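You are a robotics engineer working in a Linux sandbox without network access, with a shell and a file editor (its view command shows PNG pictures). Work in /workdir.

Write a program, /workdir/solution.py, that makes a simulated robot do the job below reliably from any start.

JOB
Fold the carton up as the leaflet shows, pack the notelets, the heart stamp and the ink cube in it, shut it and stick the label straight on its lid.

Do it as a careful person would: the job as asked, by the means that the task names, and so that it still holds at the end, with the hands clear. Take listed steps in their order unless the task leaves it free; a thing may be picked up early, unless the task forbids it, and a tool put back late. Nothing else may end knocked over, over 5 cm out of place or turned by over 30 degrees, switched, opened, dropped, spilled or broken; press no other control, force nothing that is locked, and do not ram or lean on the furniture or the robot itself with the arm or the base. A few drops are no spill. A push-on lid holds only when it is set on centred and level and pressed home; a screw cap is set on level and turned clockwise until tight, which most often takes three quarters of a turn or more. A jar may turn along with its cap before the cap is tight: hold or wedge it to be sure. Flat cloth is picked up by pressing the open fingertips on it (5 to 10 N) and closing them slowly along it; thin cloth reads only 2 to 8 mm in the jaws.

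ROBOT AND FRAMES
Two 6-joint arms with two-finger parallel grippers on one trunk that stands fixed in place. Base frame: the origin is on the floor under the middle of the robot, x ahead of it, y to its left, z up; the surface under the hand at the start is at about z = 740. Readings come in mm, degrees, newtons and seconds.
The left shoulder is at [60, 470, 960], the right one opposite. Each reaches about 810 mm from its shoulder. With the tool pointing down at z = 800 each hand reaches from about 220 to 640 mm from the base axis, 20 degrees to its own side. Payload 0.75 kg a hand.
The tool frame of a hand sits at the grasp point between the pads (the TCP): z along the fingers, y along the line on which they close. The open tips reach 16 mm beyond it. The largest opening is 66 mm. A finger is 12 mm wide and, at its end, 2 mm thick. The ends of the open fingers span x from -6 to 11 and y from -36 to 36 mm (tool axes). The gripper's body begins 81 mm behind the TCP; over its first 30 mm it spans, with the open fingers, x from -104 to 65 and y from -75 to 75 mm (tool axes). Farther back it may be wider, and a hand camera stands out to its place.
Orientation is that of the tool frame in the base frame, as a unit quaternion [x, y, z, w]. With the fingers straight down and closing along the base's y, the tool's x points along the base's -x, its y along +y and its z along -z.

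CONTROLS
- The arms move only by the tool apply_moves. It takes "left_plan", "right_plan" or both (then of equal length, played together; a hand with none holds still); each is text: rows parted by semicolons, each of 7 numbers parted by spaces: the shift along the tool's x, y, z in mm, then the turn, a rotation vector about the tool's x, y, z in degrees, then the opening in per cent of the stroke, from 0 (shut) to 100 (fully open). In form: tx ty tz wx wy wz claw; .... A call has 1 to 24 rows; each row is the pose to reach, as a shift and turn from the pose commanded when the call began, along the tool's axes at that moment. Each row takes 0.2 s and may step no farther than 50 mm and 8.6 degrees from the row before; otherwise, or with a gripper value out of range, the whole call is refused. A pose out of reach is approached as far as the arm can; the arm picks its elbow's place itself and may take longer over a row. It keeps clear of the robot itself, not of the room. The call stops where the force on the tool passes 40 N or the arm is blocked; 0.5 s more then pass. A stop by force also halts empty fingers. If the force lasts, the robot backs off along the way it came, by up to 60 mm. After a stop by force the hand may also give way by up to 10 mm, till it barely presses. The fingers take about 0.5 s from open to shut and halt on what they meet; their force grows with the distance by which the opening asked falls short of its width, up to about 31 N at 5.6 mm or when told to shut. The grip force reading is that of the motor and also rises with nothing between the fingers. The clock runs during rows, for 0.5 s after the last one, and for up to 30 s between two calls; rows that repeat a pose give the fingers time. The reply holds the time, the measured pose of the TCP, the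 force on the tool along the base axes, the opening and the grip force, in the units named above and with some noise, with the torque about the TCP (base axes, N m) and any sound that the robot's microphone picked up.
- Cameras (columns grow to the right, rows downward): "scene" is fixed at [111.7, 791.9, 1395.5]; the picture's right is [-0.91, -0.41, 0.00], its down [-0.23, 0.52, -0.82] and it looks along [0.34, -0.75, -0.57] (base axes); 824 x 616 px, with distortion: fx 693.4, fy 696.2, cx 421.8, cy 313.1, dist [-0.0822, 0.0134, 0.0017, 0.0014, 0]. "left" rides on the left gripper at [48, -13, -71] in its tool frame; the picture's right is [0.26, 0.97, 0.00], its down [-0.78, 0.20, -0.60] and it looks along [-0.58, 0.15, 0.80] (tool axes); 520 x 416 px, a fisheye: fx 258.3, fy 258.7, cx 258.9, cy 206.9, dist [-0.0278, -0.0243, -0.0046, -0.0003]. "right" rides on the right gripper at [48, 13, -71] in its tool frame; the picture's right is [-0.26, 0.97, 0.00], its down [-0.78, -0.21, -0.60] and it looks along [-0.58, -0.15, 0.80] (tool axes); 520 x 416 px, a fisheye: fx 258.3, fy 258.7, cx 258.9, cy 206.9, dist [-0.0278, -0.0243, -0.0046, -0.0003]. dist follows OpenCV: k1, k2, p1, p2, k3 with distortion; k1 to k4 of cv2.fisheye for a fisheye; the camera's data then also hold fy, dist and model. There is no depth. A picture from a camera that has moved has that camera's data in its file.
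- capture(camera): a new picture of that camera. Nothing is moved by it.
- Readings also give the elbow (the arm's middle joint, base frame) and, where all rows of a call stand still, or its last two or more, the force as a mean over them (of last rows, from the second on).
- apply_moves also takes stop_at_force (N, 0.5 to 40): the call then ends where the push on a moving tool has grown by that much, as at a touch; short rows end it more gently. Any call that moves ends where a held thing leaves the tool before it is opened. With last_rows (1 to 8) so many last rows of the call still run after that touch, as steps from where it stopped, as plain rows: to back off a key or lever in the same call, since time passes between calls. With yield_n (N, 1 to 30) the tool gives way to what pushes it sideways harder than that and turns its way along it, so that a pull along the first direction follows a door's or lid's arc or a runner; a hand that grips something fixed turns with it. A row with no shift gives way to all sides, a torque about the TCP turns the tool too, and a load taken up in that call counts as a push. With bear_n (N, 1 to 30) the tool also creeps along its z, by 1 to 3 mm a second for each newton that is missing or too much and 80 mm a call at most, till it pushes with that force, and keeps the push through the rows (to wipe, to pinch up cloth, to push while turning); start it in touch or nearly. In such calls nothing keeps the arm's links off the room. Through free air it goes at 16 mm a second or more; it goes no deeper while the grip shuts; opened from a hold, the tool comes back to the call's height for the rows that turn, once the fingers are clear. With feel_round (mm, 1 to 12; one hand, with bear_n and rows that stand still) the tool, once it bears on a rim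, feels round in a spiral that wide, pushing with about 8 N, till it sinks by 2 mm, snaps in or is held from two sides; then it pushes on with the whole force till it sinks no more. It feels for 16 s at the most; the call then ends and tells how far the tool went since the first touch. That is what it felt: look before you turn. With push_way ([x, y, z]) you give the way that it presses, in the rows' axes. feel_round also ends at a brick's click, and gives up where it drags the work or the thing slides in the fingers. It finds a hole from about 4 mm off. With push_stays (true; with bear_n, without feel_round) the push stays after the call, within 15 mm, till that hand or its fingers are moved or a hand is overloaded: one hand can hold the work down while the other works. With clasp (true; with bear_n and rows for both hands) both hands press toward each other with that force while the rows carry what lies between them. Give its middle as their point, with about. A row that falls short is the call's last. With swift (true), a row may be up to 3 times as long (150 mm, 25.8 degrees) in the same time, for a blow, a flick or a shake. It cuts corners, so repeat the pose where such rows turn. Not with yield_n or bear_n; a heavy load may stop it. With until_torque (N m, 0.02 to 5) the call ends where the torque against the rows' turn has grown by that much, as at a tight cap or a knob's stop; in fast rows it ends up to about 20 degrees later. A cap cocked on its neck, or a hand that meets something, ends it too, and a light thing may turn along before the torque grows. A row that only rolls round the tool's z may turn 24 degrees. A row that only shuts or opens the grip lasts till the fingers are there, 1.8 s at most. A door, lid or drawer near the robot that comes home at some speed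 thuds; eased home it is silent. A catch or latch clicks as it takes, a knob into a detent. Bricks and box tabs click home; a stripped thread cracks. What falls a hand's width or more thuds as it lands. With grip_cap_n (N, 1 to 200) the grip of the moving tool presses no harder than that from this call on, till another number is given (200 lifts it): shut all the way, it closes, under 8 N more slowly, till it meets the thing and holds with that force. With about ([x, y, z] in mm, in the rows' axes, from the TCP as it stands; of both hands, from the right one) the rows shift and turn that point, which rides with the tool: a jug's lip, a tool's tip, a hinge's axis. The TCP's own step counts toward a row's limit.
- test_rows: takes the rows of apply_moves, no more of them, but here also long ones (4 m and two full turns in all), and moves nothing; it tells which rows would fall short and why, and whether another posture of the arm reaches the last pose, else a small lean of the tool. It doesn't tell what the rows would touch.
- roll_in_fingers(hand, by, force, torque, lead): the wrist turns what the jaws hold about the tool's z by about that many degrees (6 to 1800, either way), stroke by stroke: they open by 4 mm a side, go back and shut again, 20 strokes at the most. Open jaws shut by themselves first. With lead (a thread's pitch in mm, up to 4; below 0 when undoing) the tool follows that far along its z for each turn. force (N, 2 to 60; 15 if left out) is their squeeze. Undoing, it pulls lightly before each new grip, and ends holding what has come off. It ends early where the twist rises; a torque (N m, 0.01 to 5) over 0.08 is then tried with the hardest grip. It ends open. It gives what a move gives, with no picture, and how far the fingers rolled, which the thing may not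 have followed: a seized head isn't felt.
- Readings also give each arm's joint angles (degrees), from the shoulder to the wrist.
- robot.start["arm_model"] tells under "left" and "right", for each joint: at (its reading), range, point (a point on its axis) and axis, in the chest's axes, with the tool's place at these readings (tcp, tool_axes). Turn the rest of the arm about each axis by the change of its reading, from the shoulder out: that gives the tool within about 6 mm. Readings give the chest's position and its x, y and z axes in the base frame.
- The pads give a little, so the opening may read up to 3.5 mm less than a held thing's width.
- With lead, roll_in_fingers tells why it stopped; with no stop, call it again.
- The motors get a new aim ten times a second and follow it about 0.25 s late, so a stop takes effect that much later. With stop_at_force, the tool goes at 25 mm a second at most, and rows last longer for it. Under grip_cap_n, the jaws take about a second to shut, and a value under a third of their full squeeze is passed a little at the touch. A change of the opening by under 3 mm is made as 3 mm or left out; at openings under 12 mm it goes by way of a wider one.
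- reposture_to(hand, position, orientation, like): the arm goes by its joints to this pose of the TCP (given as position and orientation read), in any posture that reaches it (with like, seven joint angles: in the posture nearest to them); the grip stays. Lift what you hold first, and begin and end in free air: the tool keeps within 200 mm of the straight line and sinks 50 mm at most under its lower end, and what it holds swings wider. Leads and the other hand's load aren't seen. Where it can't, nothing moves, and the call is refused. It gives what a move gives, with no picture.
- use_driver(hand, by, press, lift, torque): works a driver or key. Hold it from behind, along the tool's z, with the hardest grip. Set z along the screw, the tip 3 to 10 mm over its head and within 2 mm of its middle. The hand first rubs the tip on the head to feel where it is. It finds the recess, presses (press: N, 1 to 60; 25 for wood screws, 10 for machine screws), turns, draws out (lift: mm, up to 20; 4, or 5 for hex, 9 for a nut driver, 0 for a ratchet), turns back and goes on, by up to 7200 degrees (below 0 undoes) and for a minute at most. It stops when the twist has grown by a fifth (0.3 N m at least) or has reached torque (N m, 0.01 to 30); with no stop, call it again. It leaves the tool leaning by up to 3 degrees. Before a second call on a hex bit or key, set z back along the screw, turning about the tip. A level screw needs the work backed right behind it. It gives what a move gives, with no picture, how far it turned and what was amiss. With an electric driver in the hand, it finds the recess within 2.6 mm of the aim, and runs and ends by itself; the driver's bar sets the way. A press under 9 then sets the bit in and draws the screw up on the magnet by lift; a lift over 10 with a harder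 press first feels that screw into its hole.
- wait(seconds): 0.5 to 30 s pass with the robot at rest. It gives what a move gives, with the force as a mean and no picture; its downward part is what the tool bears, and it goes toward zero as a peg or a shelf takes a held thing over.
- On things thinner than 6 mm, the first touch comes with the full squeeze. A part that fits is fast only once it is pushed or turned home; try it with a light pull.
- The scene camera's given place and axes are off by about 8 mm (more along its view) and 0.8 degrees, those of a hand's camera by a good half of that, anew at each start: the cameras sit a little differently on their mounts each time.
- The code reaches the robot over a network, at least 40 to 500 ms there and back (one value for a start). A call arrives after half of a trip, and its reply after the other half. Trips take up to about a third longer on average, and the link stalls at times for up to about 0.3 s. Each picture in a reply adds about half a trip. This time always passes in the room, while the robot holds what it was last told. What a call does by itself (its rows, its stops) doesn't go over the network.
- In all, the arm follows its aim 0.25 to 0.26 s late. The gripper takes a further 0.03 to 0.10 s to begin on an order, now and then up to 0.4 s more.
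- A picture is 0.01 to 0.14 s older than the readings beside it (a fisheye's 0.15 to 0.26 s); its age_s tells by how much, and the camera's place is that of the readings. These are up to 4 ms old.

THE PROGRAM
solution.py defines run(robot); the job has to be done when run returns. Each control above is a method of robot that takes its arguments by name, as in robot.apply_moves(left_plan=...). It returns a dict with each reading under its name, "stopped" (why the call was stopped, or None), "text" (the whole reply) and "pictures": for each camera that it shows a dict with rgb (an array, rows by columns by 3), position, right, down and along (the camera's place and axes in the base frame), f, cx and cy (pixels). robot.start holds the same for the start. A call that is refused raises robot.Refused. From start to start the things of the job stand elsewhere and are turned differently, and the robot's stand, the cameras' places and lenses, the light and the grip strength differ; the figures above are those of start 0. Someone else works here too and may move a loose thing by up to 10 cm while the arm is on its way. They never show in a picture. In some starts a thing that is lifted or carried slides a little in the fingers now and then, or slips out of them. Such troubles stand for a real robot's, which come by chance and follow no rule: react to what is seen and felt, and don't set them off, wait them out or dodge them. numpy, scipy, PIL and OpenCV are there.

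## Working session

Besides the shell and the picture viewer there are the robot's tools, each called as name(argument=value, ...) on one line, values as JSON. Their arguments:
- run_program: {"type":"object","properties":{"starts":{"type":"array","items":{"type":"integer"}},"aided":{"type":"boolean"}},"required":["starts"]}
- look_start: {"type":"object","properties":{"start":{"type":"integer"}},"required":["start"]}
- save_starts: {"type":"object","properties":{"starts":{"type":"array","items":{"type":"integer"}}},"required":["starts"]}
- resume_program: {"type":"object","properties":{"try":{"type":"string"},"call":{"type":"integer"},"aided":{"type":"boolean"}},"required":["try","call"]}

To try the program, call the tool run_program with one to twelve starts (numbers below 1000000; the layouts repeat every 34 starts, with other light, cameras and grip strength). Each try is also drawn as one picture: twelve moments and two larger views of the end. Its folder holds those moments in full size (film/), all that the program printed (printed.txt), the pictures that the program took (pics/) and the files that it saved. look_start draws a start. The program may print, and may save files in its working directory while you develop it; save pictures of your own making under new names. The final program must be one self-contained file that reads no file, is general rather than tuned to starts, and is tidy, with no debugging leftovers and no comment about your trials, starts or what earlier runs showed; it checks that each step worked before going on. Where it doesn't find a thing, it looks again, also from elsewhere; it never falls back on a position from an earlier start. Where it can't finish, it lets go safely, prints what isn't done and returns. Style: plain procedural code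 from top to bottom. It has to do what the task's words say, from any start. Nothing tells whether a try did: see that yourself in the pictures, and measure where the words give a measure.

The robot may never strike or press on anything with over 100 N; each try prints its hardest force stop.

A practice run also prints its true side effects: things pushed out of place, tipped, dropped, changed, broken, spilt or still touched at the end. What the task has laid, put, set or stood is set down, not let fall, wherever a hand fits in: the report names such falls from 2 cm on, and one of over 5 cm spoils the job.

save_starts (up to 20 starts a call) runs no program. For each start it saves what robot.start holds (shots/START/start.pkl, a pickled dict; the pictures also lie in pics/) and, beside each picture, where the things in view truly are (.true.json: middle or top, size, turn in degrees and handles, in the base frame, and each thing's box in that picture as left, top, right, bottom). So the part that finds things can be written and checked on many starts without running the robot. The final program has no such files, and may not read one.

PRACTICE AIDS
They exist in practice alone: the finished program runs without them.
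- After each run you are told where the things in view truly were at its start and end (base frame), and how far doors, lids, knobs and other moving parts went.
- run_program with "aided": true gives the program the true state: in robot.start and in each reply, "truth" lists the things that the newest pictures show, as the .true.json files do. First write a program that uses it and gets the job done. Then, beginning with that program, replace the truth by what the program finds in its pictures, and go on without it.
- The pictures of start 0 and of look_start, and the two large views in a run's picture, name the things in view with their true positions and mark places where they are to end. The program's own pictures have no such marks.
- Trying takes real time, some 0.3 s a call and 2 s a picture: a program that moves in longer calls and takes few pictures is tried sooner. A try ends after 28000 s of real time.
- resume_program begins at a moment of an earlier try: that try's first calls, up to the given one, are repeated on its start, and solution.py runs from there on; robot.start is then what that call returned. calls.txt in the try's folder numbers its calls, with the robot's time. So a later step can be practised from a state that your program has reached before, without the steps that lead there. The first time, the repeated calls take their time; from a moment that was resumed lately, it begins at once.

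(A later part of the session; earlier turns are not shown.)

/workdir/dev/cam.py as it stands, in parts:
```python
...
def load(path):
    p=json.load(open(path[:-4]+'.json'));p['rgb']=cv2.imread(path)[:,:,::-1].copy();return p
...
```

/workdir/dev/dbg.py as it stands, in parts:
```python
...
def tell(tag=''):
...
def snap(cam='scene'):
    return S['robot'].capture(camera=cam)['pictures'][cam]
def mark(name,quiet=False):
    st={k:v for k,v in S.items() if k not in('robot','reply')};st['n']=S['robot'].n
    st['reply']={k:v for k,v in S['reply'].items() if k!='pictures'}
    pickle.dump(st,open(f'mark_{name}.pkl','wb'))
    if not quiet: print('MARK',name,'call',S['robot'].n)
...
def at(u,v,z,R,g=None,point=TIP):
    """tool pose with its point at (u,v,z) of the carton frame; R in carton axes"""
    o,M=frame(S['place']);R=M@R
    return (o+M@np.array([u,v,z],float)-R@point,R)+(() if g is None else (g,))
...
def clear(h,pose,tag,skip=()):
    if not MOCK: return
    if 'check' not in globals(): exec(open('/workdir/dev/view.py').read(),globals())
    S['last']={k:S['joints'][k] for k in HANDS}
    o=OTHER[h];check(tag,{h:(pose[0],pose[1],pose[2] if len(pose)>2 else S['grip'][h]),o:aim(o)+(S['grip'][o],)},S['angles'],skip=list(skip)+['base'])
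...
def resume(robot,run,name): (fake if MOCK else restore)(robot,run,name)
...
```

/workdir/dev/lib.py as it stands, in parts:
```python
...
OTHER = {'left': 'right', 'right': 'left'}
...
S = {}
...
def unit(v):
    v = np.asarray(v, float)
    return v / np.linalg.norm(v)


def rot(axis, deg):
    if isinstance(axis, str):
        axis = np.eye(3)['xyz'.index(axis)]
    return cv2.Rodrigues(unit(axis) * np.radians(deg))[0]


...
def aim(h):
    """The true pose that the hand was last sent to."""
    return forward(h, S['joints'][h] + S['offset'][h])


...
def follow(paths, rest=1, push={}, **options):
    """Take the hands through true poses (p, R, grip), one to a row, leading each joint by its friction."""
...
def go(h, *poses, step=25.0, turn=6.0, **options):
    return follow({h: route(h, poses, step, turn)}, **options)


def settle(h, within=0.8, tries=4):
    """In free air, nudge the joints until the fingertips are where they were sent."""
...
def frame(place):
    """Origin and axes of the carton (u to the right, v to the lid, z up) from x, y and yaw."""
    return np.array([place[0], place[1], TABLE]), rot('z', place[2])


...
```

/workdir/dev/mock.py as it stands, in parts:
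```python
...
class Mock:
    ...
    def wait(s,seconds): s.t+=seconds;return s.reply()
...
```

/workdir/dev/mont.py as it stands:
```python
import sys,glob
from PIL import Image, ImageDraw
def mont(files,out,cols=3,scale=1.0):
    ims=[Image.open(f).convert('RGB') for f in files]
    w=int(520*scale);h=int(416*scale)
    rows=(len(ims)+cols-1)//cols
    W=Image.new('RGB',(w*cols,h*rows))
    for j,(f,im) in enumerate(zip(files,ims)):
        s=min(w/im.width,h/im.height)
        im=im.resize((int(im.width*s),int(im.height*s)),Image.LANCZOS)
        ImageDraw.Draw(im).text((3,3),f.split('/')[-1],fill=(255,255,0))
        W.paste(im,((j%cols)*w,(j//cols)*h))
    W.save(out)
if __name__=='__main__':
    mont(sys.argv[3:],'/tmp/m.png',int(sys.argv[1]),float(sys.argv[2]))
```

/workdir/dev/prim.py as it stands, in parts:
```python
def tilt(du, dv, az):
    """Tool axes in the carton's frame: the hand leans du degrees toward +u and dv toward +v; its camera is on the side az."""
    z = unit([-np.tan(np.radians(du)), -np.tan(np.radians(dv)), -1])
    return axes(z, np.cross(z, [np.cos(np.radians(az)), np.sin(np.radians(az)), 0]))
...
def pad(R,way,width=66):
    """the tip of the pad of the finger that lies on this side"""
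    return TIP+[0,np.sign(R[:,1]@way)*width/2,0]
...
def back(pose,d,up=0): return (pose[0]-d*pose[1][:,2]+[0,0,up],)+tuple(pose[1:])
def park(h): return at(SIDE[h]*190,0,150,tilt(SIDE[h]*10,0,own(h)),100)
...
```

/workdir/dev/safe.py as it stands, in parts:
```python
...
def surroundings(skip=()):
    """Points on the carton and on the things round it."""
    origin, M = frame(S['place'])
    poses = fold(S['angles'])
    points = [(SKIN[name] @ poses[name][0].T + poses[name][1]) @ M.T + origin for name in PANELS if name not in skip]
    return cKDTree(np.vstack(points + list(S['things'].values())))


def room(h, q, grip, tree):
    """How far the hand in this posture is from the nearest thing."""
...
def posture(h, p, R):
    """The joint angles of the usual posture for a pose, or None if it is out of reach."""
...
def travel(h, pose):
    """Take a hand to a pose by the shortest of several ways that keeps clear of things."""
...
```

View /tmp/m.png

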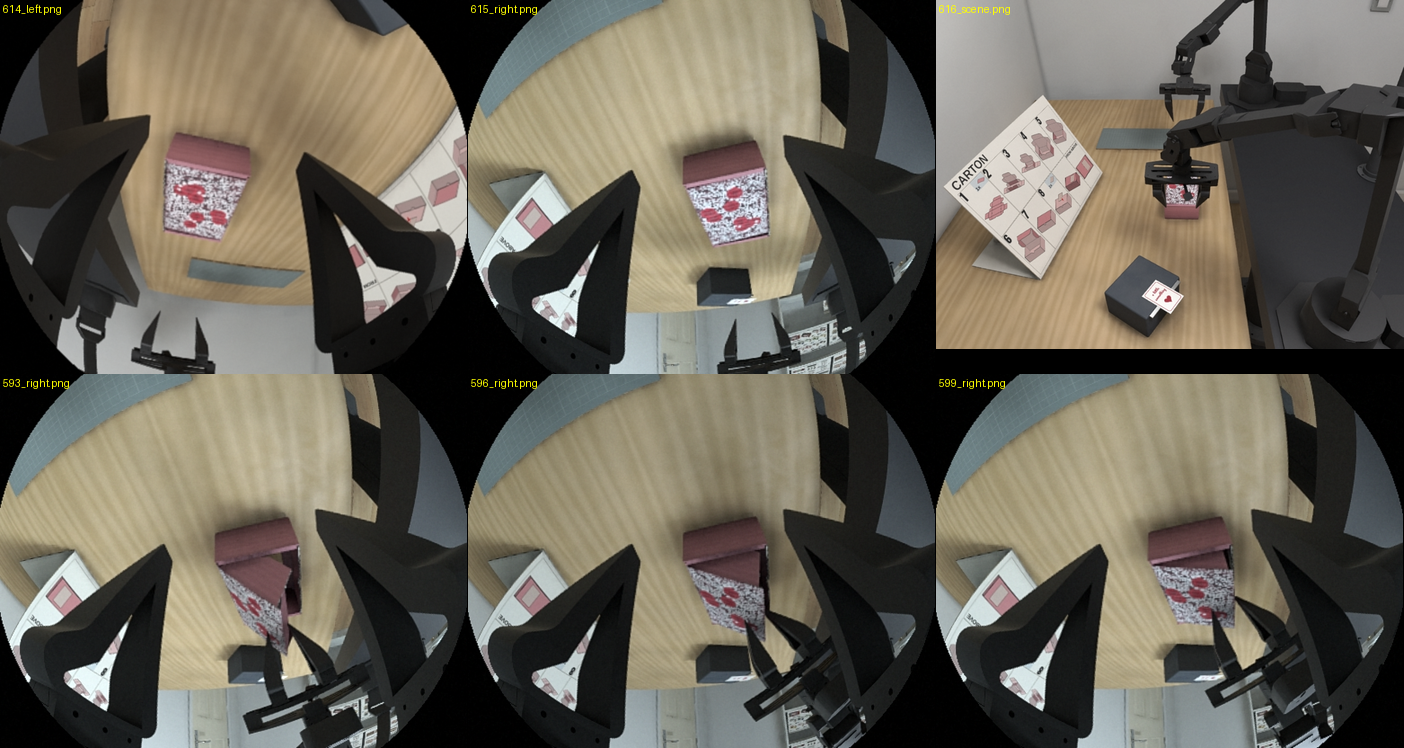

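```bash
cd /workdir; python3 - <<'E'
import cv2,numpy as np,pickle,json,glob
T=pickle.load(open('dev/truth.pkl','rb'))
ims=[]
for n in (0,11,3,7,22,26):
    im=cv2.imread(glob.glob(f'shots/{n}/pics/*scene.png')[0]);j=json.load(open(glob.glob(f'shots/{n}/pics/*scene.true.json')[0]));j=j['things'] if isinstance(j,dict) else j
    b=[t for t in j if t['name']=='label']
    if not b: continue
    b=b[0]['box'];c=((b[0]+b[2])//2,(b[1]+b[3])//2)
    x0,y0=max(0,c[0]-90),min(616-160,max(0,c[1]-70));ims.append(cv2.resize(im[y0:y0+160,x0:x0+180],None,fx=2.5,fy=2.5,interpolation=cv2.INTER_CUBIC))
while len(ims)<6: ims.append(ims[0]*0)
cv2.imwrite('/tmp/m.png',np.vstack([np.hstack(ims[:3]),np.hstack(ims[3:])]))
print([(n,T[n]['label']['centre'][:2],T[n]['label']['yaw']) for n in range(34)])
E
ls runs/00[1-4]*/pics/*.png | head -40 | tr '\n' ' '
```

```text
runs/003_start0/pics/000_left.png runs/003_start0/pics/000_right.png runs/003_start0/pics/000_scene.png runs/003_start0/pics/002_left.png runs/003_start0/pics/004_left.png runs/003_start0/pics/006_left.png runs/003_start0/pics/009_left.png runs/003_start0/pics/012_left.png runs/004_start11/pics/000_left.png runs/004_start11/pics/000_right.png runs/004_start11/pics/000_scene.png runs/004_start11/pics/004_left.png runs/004_start11/pics/008_left.png runs/004_start11/pics/012_left.png runs/004_start11/pics/015_left.png runs/004_start11/pics/019_left.png runs/004_start11/pics/023_left.png runs/004_start11/pics/026_left.png runs/004_start11/pics/030_left.png runs/004_start11/pics/034_left.png runs/004_start11/pics/037_left.png runs/004_start11/pics/041_left.png runs/004_start11/pics/044_left.png runs/004_start11/pics/048_left.png runs/004_start11/pics/051_left.png runs/004_start11/pics/055_left.png runs/004_start11/pics/058_left.png runs/004_start11/pics/062_left.png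 runs/004_start11/pics/066_left.png runs/004_start11/pics/069_left.png runs/004_start11/pics/073_left.png runs/004_start11/pics/076_left.png runs/004_start11/pics/080_left.png runs/004_start11/pics/086_right.png runs/004_start11/pics/090_right.png runs/004_start11/pics/093_right.png runs/004_start11/pics/097_right.png runs/004_start11/pics/101_right.png runs/004_start11/pics/104_right.png runs/004_start11/pics/108_right.png Traceback (most recent call last):
  File "<stdin>", line 8, in <module>
KeyError: 'box'
```

View /tmp/m.png

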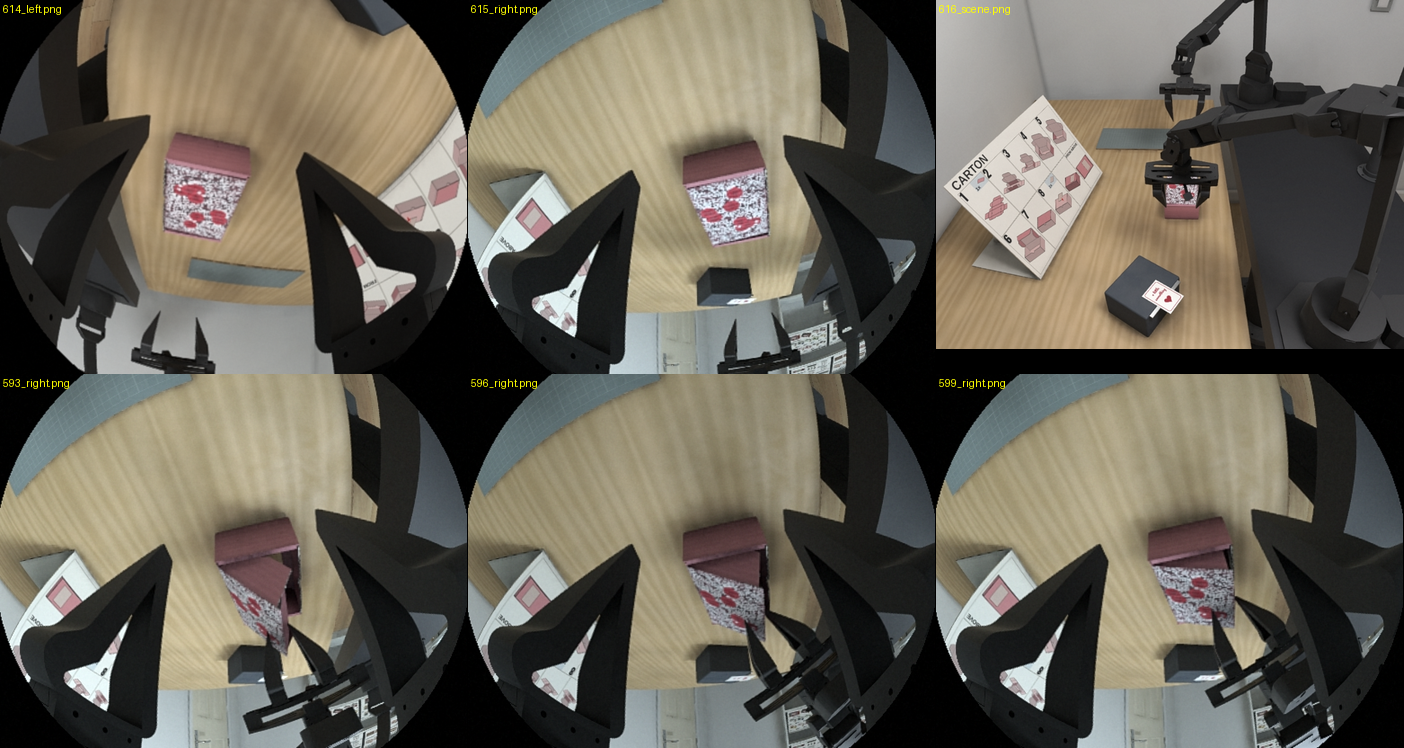

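```bash
cd /workdir/dev; python3 - <<'E'
import pickle
T=pickle.load(open('truth.pkl','rb'))
print('; '.join('%d: %d %d %d'%(n,*T[n]['label']['centre'][:2],T[n]['label']['yaw']) for n in range(34)))
E
cat > e28.py <<'E'
def cam_at(h,target,d,az,el,roll=0):
    """camera d from the target, seen from the azimuth az and elevation el"""
    f=-rot('z',az)@rot('y',-el)[:,0];r=unit(np.cross(f,[0,0,1]));Rc=np.column_stack([r,np.cross(f,r),f])@rot('z',roll)@rot('x',-10)
    c,Rm=S['mount'][h];R=Rc@Rm.T;return (target-d*f-R@c,R,100)
def run(robot):
    resume(robot,'056_start11','shut');A=S['angles']
    L=np.array([378,384,815.]);yaw=-123
    travel('right',at(260,0,200,tilt(0,0,0)))
    for tag,t,d,az,el,roll in [('top',L,125,yaw-90,75,0),('side',L,120,yaw,12,0),('side2',L,130,yaw-40,25,0),('leaf',np.array([690,30,820.]),150,170,35,0),('leaf',np.array([680,-40,820.]),140,160,35,0)]:
        for r in (roll,90,-90,180):
            P=cam_at('left',t,d,az,el,r);q=posture('left',*P[:2])
            if q is not None and room('left',q,100,surroundings())>12: break
        else: print('no',tag);continue
        print(tag,r);travel('left',P);wait(.5);snap('left')
    travel('left',park('left'));snap('left');tell('end')
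E
./b e28.py 11 60
```

```text
0: 405 385 -53; 1: 391 384 -68; 2: 336 293 -118; 3: 349 261 -70; 4: 399 310 -108; 5: 315 208 -99; 6: 357 411 -53; 7: 342 361 -101; 8: 384 374 -121; 9: 411 299 -76; 10: 340 271 -97; 11: 378 384 -123; 12: 337 250 -62; 13: 346 416 -120; 14: 391 210 -79; 15: 378 290 -54; 16: 341 370 -66; 17: 290 323 -88; 18: 427 368 -75; 19: 349 287 -120; 20: 347 222 -104; 21: 438 456 -95; 22: 311 179 -79; 23: 296 391 -77; 24: 427 351 -114; 25: 430 328 -79; 26: 477 402 -92; 27: 325 280 -103; 28: 383 363 -93; 29: 441 240 -77; 30: 345 430 -100; 31: 402 399 -60; 32: 363 347 -97; 33: 300 298 -71
top 0
no side
side2 -90
leaf 0
leaf 90
[565] end |  | [362  33 741] -90 t0 |
start 11 time 46 calls 18
```

resume_program(try="056_start11", call=547, aided=true)

```text
start 11: the program ran to its end; ended at 954 s after 18 calls; force stops 0; side effects: none; picture: runs/057_start11/film.png
truly, at the start (base frame, mm): carton middle [362.0, 33.0, 741.0], turned -90.0 degrees; notelets middle [407.0, -319.0, 755.0], turned -87.0 degrees; carton inside top [366.0, 33.0, 742.0], turned -90.0 degrees; heart stamp middle [497.0, -330.0, 757.0], turned -98.0 degrees; ink cube middle [577.0, -316.0, 755.0], turned -85.0 degrees; label middle [378.0, 384.0, 815.0], turned -123.0 degrees; carton left outer wall middle [362.0, 134.0, 741.0], turned to -0.0 degrees (shut 90.0, open 0.0); carton left front ear middle [292.0, 126.0, 741.0], turned to -0.0 degrees (shut 90.0, open 0.0); carton left wall top middle [362.0, 162.0, 741.0], turned to -0.0 degrees (shut 90.0, open 0.0); carton front wall middle [291.0, 33.0, 741.0], turned to 0.0 degrees (shut 90.0, open 0.0); carton left inner wall middle [362.0, 188.0, 741.0], turned to -0.0 degrees (shut 90.0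, open 0.0); carton left back ear middle [431.0, 126.0, 741.0], turned to 0.0 degrees (shut 90.0, open 0.0); carton back wall middle [433.0, 33.0, 741.0], turned to -0.0 degrees (shut 90.0, open 0.0); carton right front ear middle [292.0, -60.0, 741.0], turned to -0.0 degrees (shut 90.0, open 0.0); carton left lid wing middle [504.0, 119.0, 741.0], turned to 0.0 degrees (shut 90.0, open 0.0); carton right outer wall middle [362.0, -68.0, 741.0], turned to -0.0 degrees (shut 90.0, open 0.0)
truly, at the end (base frame, mm): label middle [378.0, 384.0, 815.0], turned -123.0 degrees; carton left wall top middle [339.0, 88.0, 791.0], turned to 94.8 degrees (shut 90.0, open 0.0); carton left outer wall middle [339.0, 90.0, 766.0], turned to 89.5 degrees (shut 90.0, open 0.0); carton left lid wing middle [339.0, 82.0, 771.0], turned to 88.8 degrees (shut 90.0, open 0.0); carton left inner wall middle [339.0, 85.0, 766.0], turned to 84.4 degrees (shut 90.0, open 0.0); label feeder middle [418.0, 358.0, 777.0], turned -123.0 degrees; carton lid middle [338.0, 14.0, 789.0], turned to 91.5 degrees (shut 90.0, open 0.0); carton front wall middle [292.0, 15.0, 766.0], turned to 89.4 degrees (shut 90.0, open 0.0); carton right wall top middle [337.0, -60.0, 791.0], turned to 86.9 degrees (shut 90.0, open 0.0); carton right outer wall middle [337.0, -62.0, 766.0], turned to 89.5 degrees (shut 90.0, open 0.0); carton right inner wall middle [337.0, -57.0, 767.0], turned to 92.2 degrees (shut 90.0, open 0.0); gift box parts board middle [492.0, -320.0, 743.0], turned -91.0 degrees; gift box leaflet middle [729.0, 75.0, 873.0], turned -101.0 degrees
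truly, parts that move: carton left outer wall turns from 90 (shut) to 0 (open) degrees: -0 at the start, -0 to 89.5 on the way, 89.5 at the end; carton left front ear turns from 90 (shut) to 0 (open) degrees: -0 at the start, -0 to -0 on the way, -0 at the end; carton left wall top turns from 90 (shut) to 0 (open) degrees: -0 at the start, -0 to 94.8 on the way, 94.8 at the end; carton front wall turns from 90 (shut) to 0 (open) degrees: 0 at the start, 0 to 89.6 on the way, 89.4 at the end; carton left inner wall turns from 90 (shut) to 0 (open) degrees: -0 at the start, -0 to 84.4 on the way, 84.4 at the end; carton left back ear turns from 90 (shut) to 0 (open) degrees: 0 at the start, 0 to 0 on the way, 0 at the end; carton back wall turns from 90 (shut) to 0 (open) degrees: -0 at the start, -0 to 91.4 on the way, 91.1 at the end; carton right front ear turns from 90 (shut) to 0 (open) degrees: -0 at the start, -0 to -0 on the way, -0 at the end
top 0
no side
side2 -90
leaf 0
leaf 90
[565] end | B=91 F=89 Lin=84 Lwing=89 Lout=90 Ltop=95 lid=92 Rtop=87 tuck=88 | [338  14 741] -91 t0 |
```

```bash
cd /workdir; python3 dev/mont.py 2 1.35 $(ls runs/057_start11/pics/*.png | tail -5 | head -4)
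```

```text
(no output)
```

View /tmp/m.png

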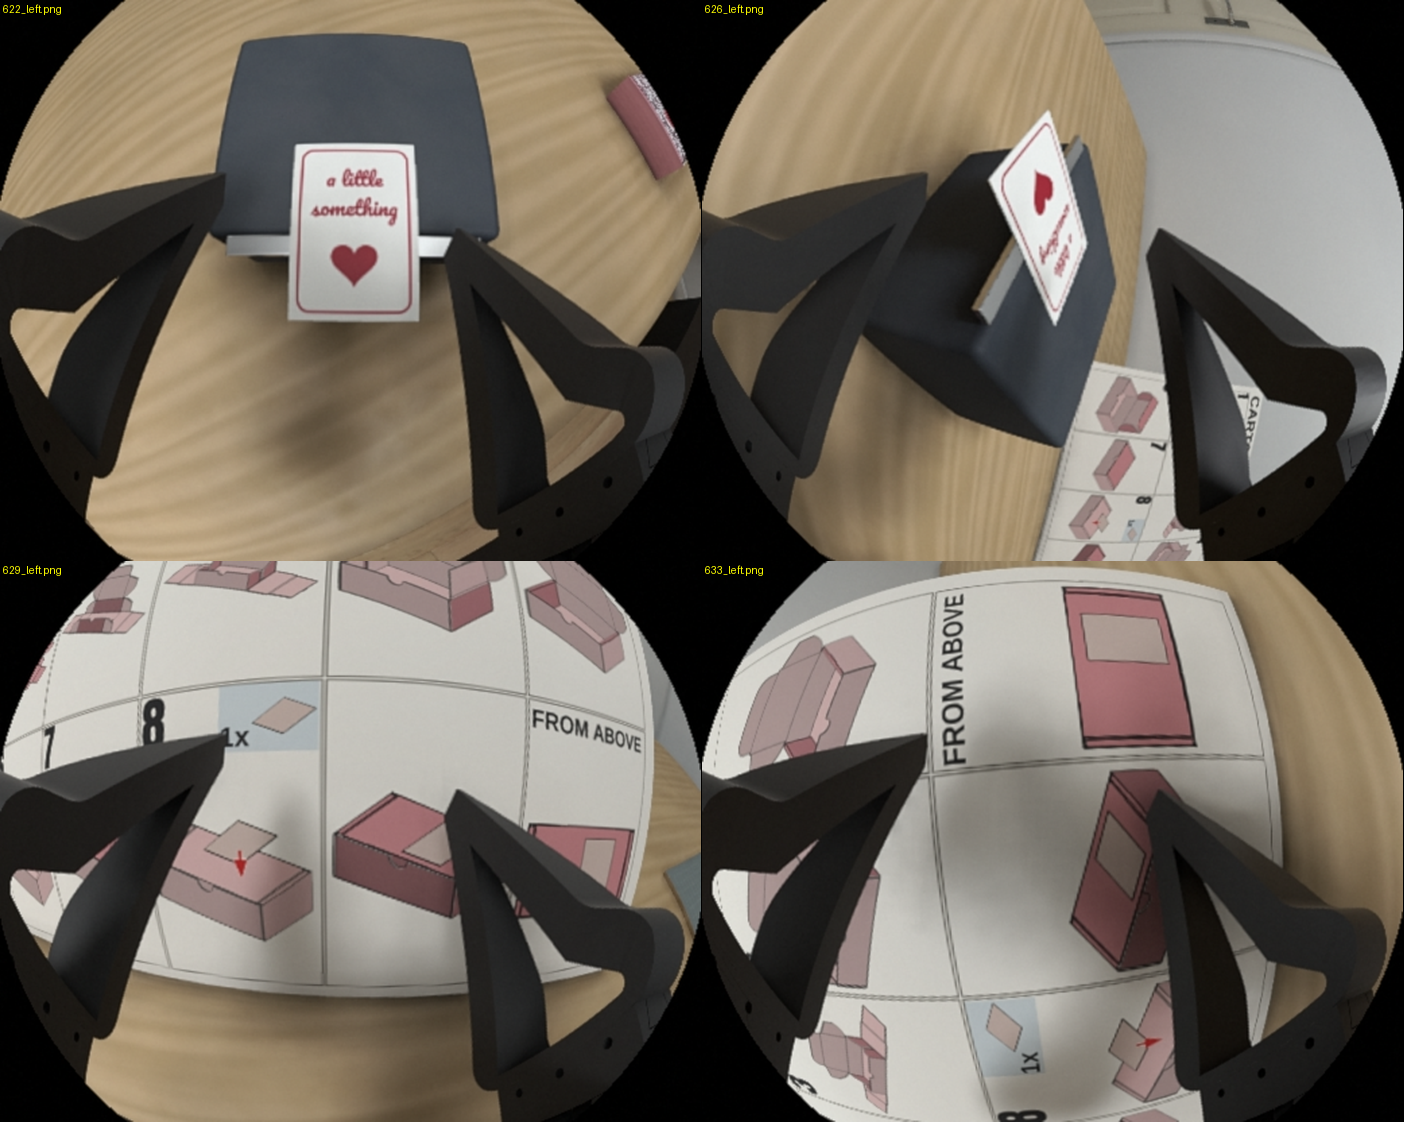

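```bash
cd /workdir; python3 - <<'E'
import cv2,numpy as np,json
f='runs/057_start11/pics/633_left'
im=cv2.imread(f+'.png');j=json.load(open(f+'.json'));print(j.keys())
K=np.array([[j['f'],0,j['cx']],[0,j['fy'],j['cy']],[0,0,1]]);D=np.array(j['dist'])
P=np.array([[268.5,20.5],[344,24],[367,137.5],[284,138.5]],'float32')
u=cv2.fisheye.undistortPoints(P[None],K,D)[0]
# top of the picture is the drawing's right; its left is the drawing's top
W=np.array([[152.9,0],[152.9,93.5],[0,93.5],[0,0]],'float32')
H=cv2.getPerspectiveTransform(W,u.astype('float32'))
g=np.stack(np.meshgrid(np.arange(-15,168,.2),np.arange(-15,108,.2)),-1).astype('float32')
x=cv2.perspectiveTransform(g,H);px=cv2.fisheye.distortPoints(x,K,D)
out=cv2.remap(im,px[...,0],px[...,1],cv2.INTER_CUBIC)
for k in range(-70,80,10): cv2.line(out,(int((91.45+k)*5),0),(int((91.45+k)*5),20 if k else 60),(255,0,0));cv2.putText(out,str(k),(int((91.45+k)*5)-8,35),0,.4,(255,0,0))
for k in range(-40,50,10): cv2.line(out,(0,int((61.75-k)*5)),(20,int((61.75-k)*5)),(255,0,0));cv2.putText(out,str(k),(25,int((61.75-k)*5)+4),0,.4,(255,0,0))
cv2.imwrite('/tmp/m.png',out)
E
grep -h -i "label" start0/pics/*.json | head -c 600; python3 -c "
import json,glob
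for f in glob.glob('/workdir/shots/0/pics/*.true.json'):
    j=json.load(open(f));j=j['things'] if isinstance(j,dict) else j
    print([t['name'] for t in j if 'carton' not in t['name']], [t for t in j if 'goal' in str(t)][:2])
"
```

```text
dict_keys(['position', 'right', 'down', 'along', 'f', 'cx', 'cy', 'fy', 'dist', 'model', 'age_s'])
['notelets', 'heart stamp', 'ink cube', 'label', 'gift box parts board'] []
['notelets', 'heart stamp', 'ink cube', 'label', 'gift box parts board'] []
['notelets', 'heart stamp', 'ink cube', 'label', 'gift box parts board'] []
```

View /tmp/m.png

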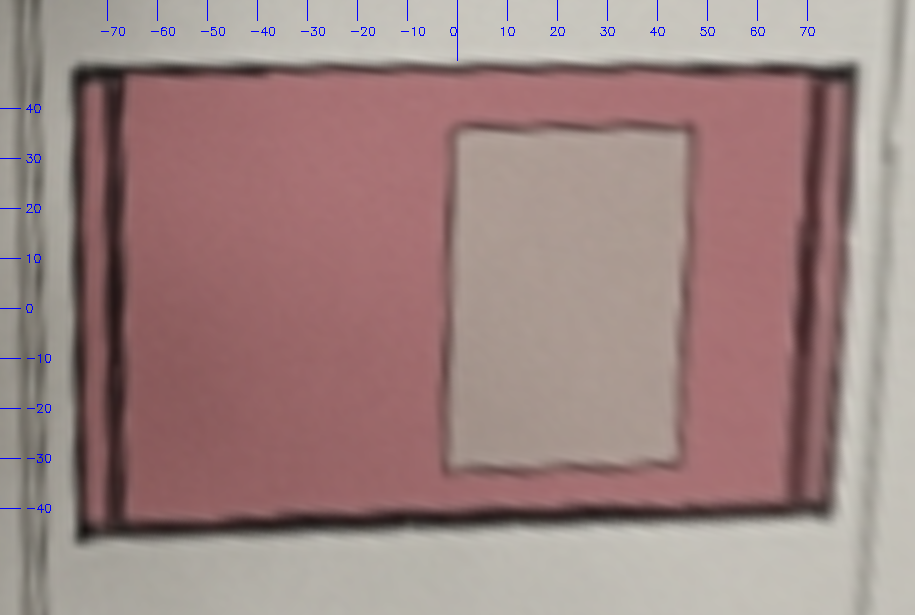

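```bash
cd /workdir; python3 - <<'E'
import cv2,numpy as np,json,glob
ims=[]
for n in (0,1,2,3,5,7,11,14,19,22,26,30):
    im=cv2.imread(glob.glob(f'shots/{n}/pics/*scene.png')[0])
    hsv=cv2.cvtColor(im,cv2.COLOR_BGR2HSV)
    ims.append(cv2.resize(im[120:480,60:500],None,fx=.8,fy=.8,interpolation=cv2.INTER_AREA))
cv2.imwrite('/tmp/m.png',np.vstack([np.hstack(ims[i:i+4]) for i in (0,4,8)]))
E
```

```text
(no output)
```

View /tmp/m.png

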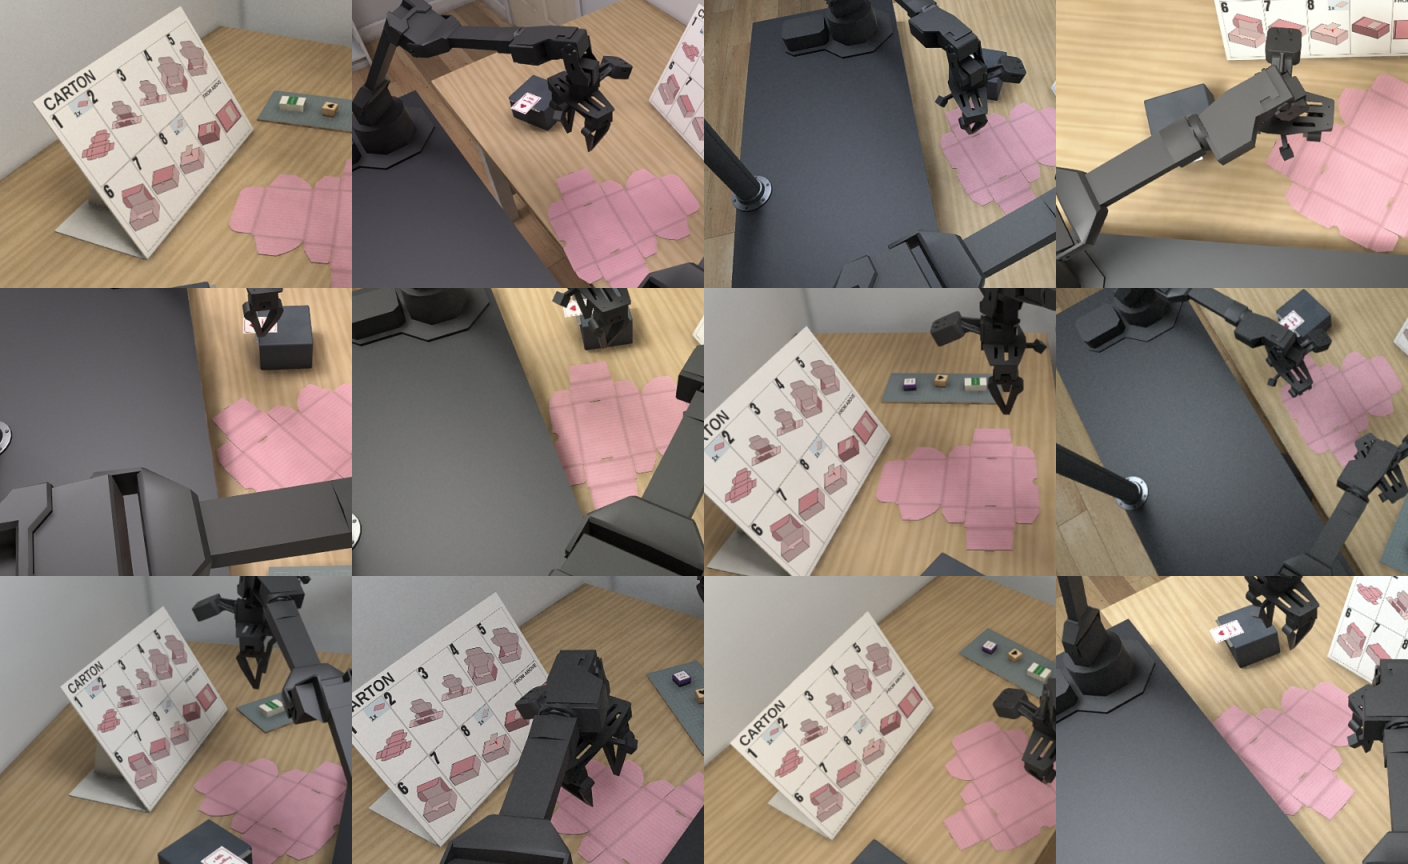

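```bash
cd /workdir/dev; cat > prim4.py <<'E'

def true_label():
    t=[x for x in S['robot'].truth if x['name']=='label']
    return (np.array(t[0]['centre']),t[0]['yaw'],t[0].get('tilt'),t[0].get('size'),t[0].get('foot_top_z')) if t else None
def jaw_pose(origin,yaw,a,z,beta,w,side):
    """lower pad's tip at (0,a,z) of a frame whose y runs along the label"""
    M=rot('z',yaw);R=M@tilt(0,beta-90,side)
    return origin+M@[0,a,z]-R@pad(R,[0,0,-1],w),R,w/.66
def take_label(h,L,yaw,beta=55,side=0):
    E=L-35*rot('z',yaw)[:,1];P=lambda a,z,w=30,b=beta:jaw_pose(E,yaw,a,z,b,w,side)
    def st(tag): snap(h);snap();print(S['robot'].n,tag,true_label(),S['reply'][h+'_width'])
    travel(h,P(-8,35));go(h,P(-6,-10),step=15,rest=1);settle(h,.8,3);st('before');clear(h,aim(h),'before')
    go(h,P(6.5,-10),step=4,rest=1);st('touch')
    go(h,P(13,3.5),step=4,rest=1);st('lifted')
    follow({h:[P(13,3.5,w) for w in (24,18,12,6,0)]},rest=3,grip_cap_n=200);st('shut')
    go(h,P(17,18,0),P(27,38,0),step=5,rest=1);st('peel')
    go(h,P(35,62,0),P(30,85,0),step=6,rest=1);st('off')
E
sed -i 's/prim3.py \$1/prim3.py prim4.py $1/' b
cat > e29.py <<'E'
def run(robot):
    resume(robot,'056_start11','shut');A=S['angles']
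    L=np.array([378,384,815.5])+S['bias']*[1,1,0];yaw=-123
    take_label('left',L,yaw);mark('label')
E
./b e29.py 11 60
```

```text
551 before (array([378., 384., 815.]), -123.0, 0, [48.0, 70.0, 0.0], [815.0, 816.0]) 30.0003
before | L lim 24 plat 66 table 97 out 413 q154 103 18 -41 | R lim 61 plat 127 table 195 out 0 q109 8 55 -49 | hands 480
554 touch (array([378., 384., 815.]), -123.0, 0, [48.0, 70.0, 0.0], [815.0, 816.0]) 30.0003
557 lifted (array([378., 384., 815.]), -123.0, 0, [48.0, 70.0, 0.0], [815.0, 816.0]) 30.0003
560 shut (array([378., 384., 815.]), -123.0, 0, [48.0, 70.0, 0.0], [815.0, 816.0]) 0.0
563 peel (array([378., 384., 815.]), -123.0, 0, [48.0, 70.0, 0.0], [815.0, 816.0]) 0.0
566 off (array([378., 384., 815.]), -123.0, 0, [48.0, 70.0, 0.0], [815.0, 816.0]) 0.0
MARK label call 566
start 11 time 23 calls 19
```

resume_program(try="056_start11", call=547, aided=true)

```text
start 11: the program ran to its end; ended at 927 s after 20 calls; force stops 0; side effects: box label is still touched; picture: runs/058_start11/film.png
truly, at the start (base frame, mm): carton middle [362.0, 33.0, 741.0], turned -90.0 degrees; notelets middle [407.0, -319.0, 755.0], turned -87.0 degrees; carton inside top [366.0, 33.0, 742.0], turned -90.0 degrees; heart stamp middle [497.0, -330.0, 757.0], turned -98.0 degrees; ink cube middle [577.0, -316.0, 755.0], turned -85.0 degrees; label middle [378.0, 384.0, 815.0], turned -123.0 degrees; carton left outer wall middle [362.0, 134.0, 741.0], turned to -0.0 degrees (shut 90.0, open 0.0); carton left front ear middle [292.0, 126.0, 741.0], turned to -0.0 degrees (shut 90.0, open 0.0); carton left wall top middle [362.0, 162.0, 741.0], turned to -0.0 degrees (shut 90.0, open 0.0); carton front wall middle [291.0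, 33.0, 741.0], turned to 0.0 degrees (shut 90.0, open 0.0); carton left inner wall middle [362.0, 188.0, 741.0], turned to -0.0 degrees (shut 90.0, open 0.0); carton left back ear middle [431.0, 126.0, 741.0], turned to 0.0 degrees (shut 90.0, open 0.0); carton back wall middle [433.0, 33.0, 741.0], turned to -0.0 degrees (shut 90.0, open 0.0); carton right front ear middle [292.0, -60.0, 741.0], turned to -0.0 degrees (shut 90.0, open 0.0); carton left lid wing middle [504.0, 119.0, 741.0], turned to 0.0 degrees (shut 90.0, open 0.0); carton right outer wall middle [362.0, -68.0, 741.0], turned to -0.0 degrees (shut 90.0, open 0.0)
truly, at the end (base frame, mm): label middle [383.0, 380.0, 887.0], turned -122.0 degrees; label feeder middle [418.0, 358.0, 777.0], turned -123.0 degrees; carton right wall top middle [337.0, -60.0, 791.0], turned to 86.9 degrees (shut 90.0, open 0.0); carton right outer wall middle [337.0, -62.0, 766.0], turned to 89.5 degrees (shut 90.0, open 0.0); carton right lid wing middle [337.0, -54.0, 771.0], turned to 88.8 degrees (shut 90.0, open 0.0); carton right inner wall middle [337.0, -57.0, 767.0], turned to 92.2 degrees (shut 90.0, open 0.0); carton lid middle [338.0, 14.0, 789.0], turned to 91.5 degrees (shut 90.0, open 0.0); carton front wall middle [292.0, 15.0, 766.0], turned to 89.4 degrees (shut 90.0, open 0.0); carton back wall middle [383.0, 13.0, 766.0], turned to 91.1 degrees (shut 90.0, open 0.0); gift box parts board middle [492.0, -320.0, 743.0], turned -91.0 degrees; carton left wall top middle [339.0, 88.0, 791.0], turned to 94.8 degrees (shut 90.0, open 0.0); carton left lid wing middle [339.0, 82.0, 771.0], turned to 88.8 degrees (shut 90.0, open 0.0); carton left inner wall middle [339.0, 85.0, 766.0], turned to 84.4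 degrees (shut 90.0, open 0.0); carton left outer wall middle [339.0, 90.0, 766.0], turned to 89.5 degrees (shut 90.0, open 0.0)
truly, parts that move: carton left outer wall turns from 90 (shut) to 0 (open) degrees: -0 at the start, -0 to 89.5 on the way, 89.5 at the end; carton left front ear turns from 90 (shut) to 0 (open) degrees: -0 at the start, -0 to -0 on the way, -0 at the end; carton left wall top turns from 90 (shut) to 0 (open) degrees: -0 at the start, -0 to 94.8 on the way, 94.8 at the end; carton front wall turns from 90 (shut) to 0 (open) degrees: 0 at the start, 0 to 89.4 on the way, 89.4 at the end; carton left inner wall turns from 90 (shut) to 0 (open) degrees: -0 at the start, -0 to 84.4 on the way, 84.4 at the end; carton left back ear turns from 90 (shut) to 0 (open) degrees: 0 at the start, 0 to 0 on the way, 0 at the end; carton back wall turns from 90 (shut) to 0 (open) degrees: -0 at the start, -0 to 91.1 on the way, 91.1 at the end; carton right front ear turns from 90 (shut) to 0 (open) degrees: -0 at the start, -0 to -0 on the way, -0 at the end
552 before (array([378., 384., 815.]), -123.0, 0, [48.0, 70.0, 0.0], [815.0, 816.0]) 29.9
555 touch (array([378., 384., 815.]), -123.0, 0, [48.0, 70.0, 0.0], [815.0, 816.0]) 29.9
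558 lifted (array([381., 383., 824.]), -123.0, 0, [48.0, 70.0, 0.0], [815.0, 832.0]) 29.9
561 shut (array([382., 382., 825.]), -122.0, 4, [48.0, 70.0, 0.0], [815.0, 834.0]) 0.0
564 peel (array([383., 382., 842.]), -122.0, 52, [48.0, 70.0, 0.0], [815.0, 869.0]) 0.0
567 off (array([383., 380., 886.]), -122.0, 57, [48.0, 70.0, 0.0], [857.0, 916.0]) 0.0
MARK label call 567
```

```bash
cd /workdir; cat > dev/pairs.py <<'E'
import cv2,sys,glob,numpy as np
run=sys.argv[1];n=int(sys.argv[2]);box=[int(x) for x in sys.argv[3].split(',')];cam=sys.argv[4] if len(sys.argv)>4 else 'left';other=sys.argv[5] if len(sys.argv)>5 else 'scene'
a=sorted(glob.glob(f'/workdir/runs/{run}/pics/*{cam}.png'),key=lambda f:int(f.split('/')[-1].split('_')[0]))[-n:];b=sorted(glob.glob(f'/workdir/runs/{run}/pics/*{other}.png'),key=lambda f:int(f.split('/')[-1].split('_')[0]))[-n:]
W=1440//min(n,4) if n!=6 else 480;cols=min(n,4) if n!=6 else 3
t=[np.vstack([cv2.resize(cv2.imread(x)[40:330,90:430],(W,W*290//340)),cv2.resize(cv2.imread(y)[box[1]:box[3],box[0]:box[2]],(W,W*(box[3]-box[1])//(box[2]-box[0])),interpolation=cv2.INTER_CUBIC)]) for x,y in zip(a,b)]
while len(t)%cols: t.append(t[0]*0)
im=np.vstack([np.hstack(t[i:i+cols]) for i in range(0,len(t),cols)]);s=min(1,1150/im.shape[0]);cv2.imwrite('/tmp/m.png',cv2.resize(im,None,fx=s,fy=s,interpolation=cv2.INTER_AREA))
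E
python3 dev/pairs.py 058_start11 6 280,380,500,580
```

```text
(no output)
```

View /tmp/m.png

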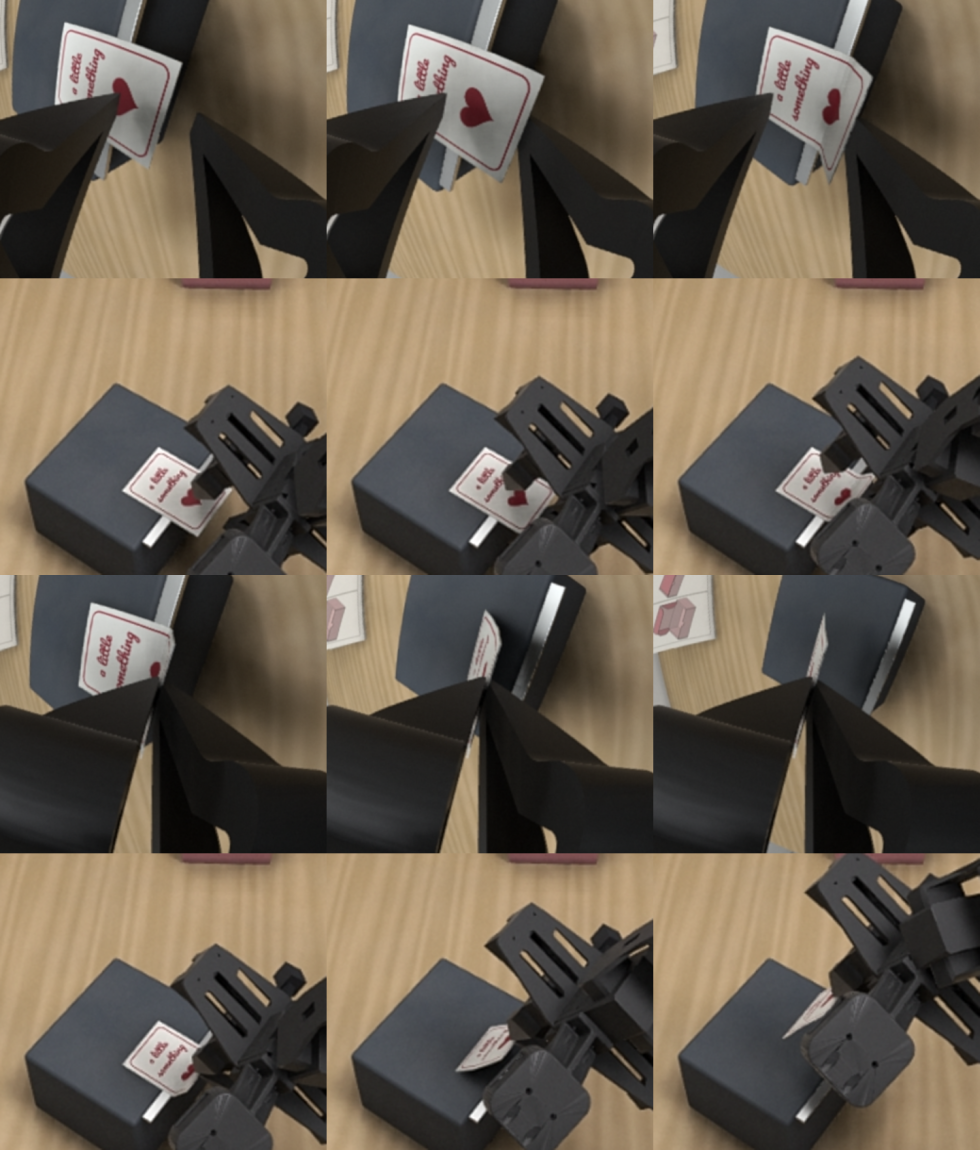

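```bash
cd /workdir/dev; cat >> prim4.py <<'E'
def lay_label(h,beta=60,ell=51,side=0,top=50.5):
    o,M=frame(S['place']);E=o+M@[22,35,top];yaw=S['place'][2];P=lambda a,z,w=0,b=beta:jaw_pose(E,yaw,a,z,b,w,side)
    def st(tag): snap(h);snap(OTHER[h]);print(S['robot'].n,tag,true_label(),S['reply'][h+'_width']);tell(tag)
    def arc(g):
        c=ell*(1-np.radians(min(beta-g,42))**2/10);return P(-c*np.cos(np.radians(g)),c*np.sin(np.radians(g)))
    S['load'][h]=50;travel(h,back(arc(beta),0,40));go(h,back(arc(beta),0,5),step=10);settle(h,.7,3);S['load'][h]=0;st('over')
    go(h,arc(beta),arc(45),step=4);st('45')
    go(h,arc(35),arc(25),step=4);st('25')
    go(h,arc(15),arc(7),step=4);st('7');clear(h,aim(h),'laid')
    c=-ell*.945;z=6
    follow({h:[P(c,z,w) for w in (4,8,12,16)]},rest=2);st('open')
    go(h,P(c-12,z,16),P(c-30,z+8,16),step=4);st('away')
    go(h,P(c-40,z+50,16),step=10);st('up')
E
cat > e30.py <<'E'
def run(robot):
    resume(robot,'058_start11','label');A=S['angles']
    travel('right',at(170,10,110,tilt(25,0,0),100))
    lay_label('left');mark('laid')
E
./b e30.py 11 60 | grep -v '^[0-9\[]'
```

```text
Traceback (most recent call last):
  File "/workdir/dev/mock.py", line 49, in <module>
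    m=Mock(n,mod);mod.run(m);print('start',n,'time %.0f calls %d'%(m.t,m.calls))
                  ~~~~~~~^^^
  File "/workdir/solution.py", line 1097, in run
    lay_label('left');mark('laid')
    ~~~~~~~~~^^^^^^^^
  File "/workdir/solution.py", line 1086, in lay_label
    S['load'][h]=50;travel(h,back(arc(beta),0,40));go(h,back(arc(beta),0,5),step=10);settle(h,.7,3);S['load'][h]=0;st('over')
                                                   ~~^^^^^^^^^^^^^^^^^^^^^^^^^^^^^^^
  File "/workdir/solution.py", line 236, in go
    return follow({h: route(h, poses, step, turn)}, **options)
  File "/workdir/solution.py", line 202, in follow
    raise Failed('the %s hand does not reach %s %s' % (h, np.round(p), np.round(new)))
sol.Failed: the left hand does not reach [339.  -7. 863.] [ 69.  38.  76. -32.  59. 174.]
```

```bash
cd /workdir/dev; sed -i 's/side=0/side=180/' prim4.py; cat > e30.py <<'E'
def run(robot):
    resume(robot,'056_start11','shut');A=S['angles']
    L=np.array([378,384,815.5])+S['bias']*[1,1,0];yaw=-123
    travel('right',at(200,20,110,tilt(25,0,0),100))
    take_label('left',L,yaw);mark('label');S['things'].pop('label')
    lay_label('left');mark('laid')
E
./b e30.py 11 60 | grep -v '^[0-9\[]'
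```

```text
Traceback (most recent call last):
  File "/workdir/dev/mock.py", line 49, in <module>
    m=Mock(n,mod);mod.run(m);print('start',n,'time %.0f calls %d'%(m.t,m.calls))
                  ~~~~~~~^^^
  File "/workdir/solution.py", line 1098, in run
    take_label('left',L,yaw);mark('label');S['things'].pop('label')
    ~~~~~~~~~~^^^^^^^^^^^^^^
  File "/workdir/solution.py", line 1075, in take_label
    travel(h,P(-8,35));go(h,P(-6,-10),step=15,rest=1);settle(h,.8,3);st('before');clear(h,aim(h),'before')
    ~~~~~~^^^^^^^^^^^^
  File "/workdir/solution.py", line 511, in travel
    raise Failed('the %s hand does not reach %s' % (h, np.round(pose[0])))
sol.Failed: the left hand does not reach [343. 402. 873.]
```

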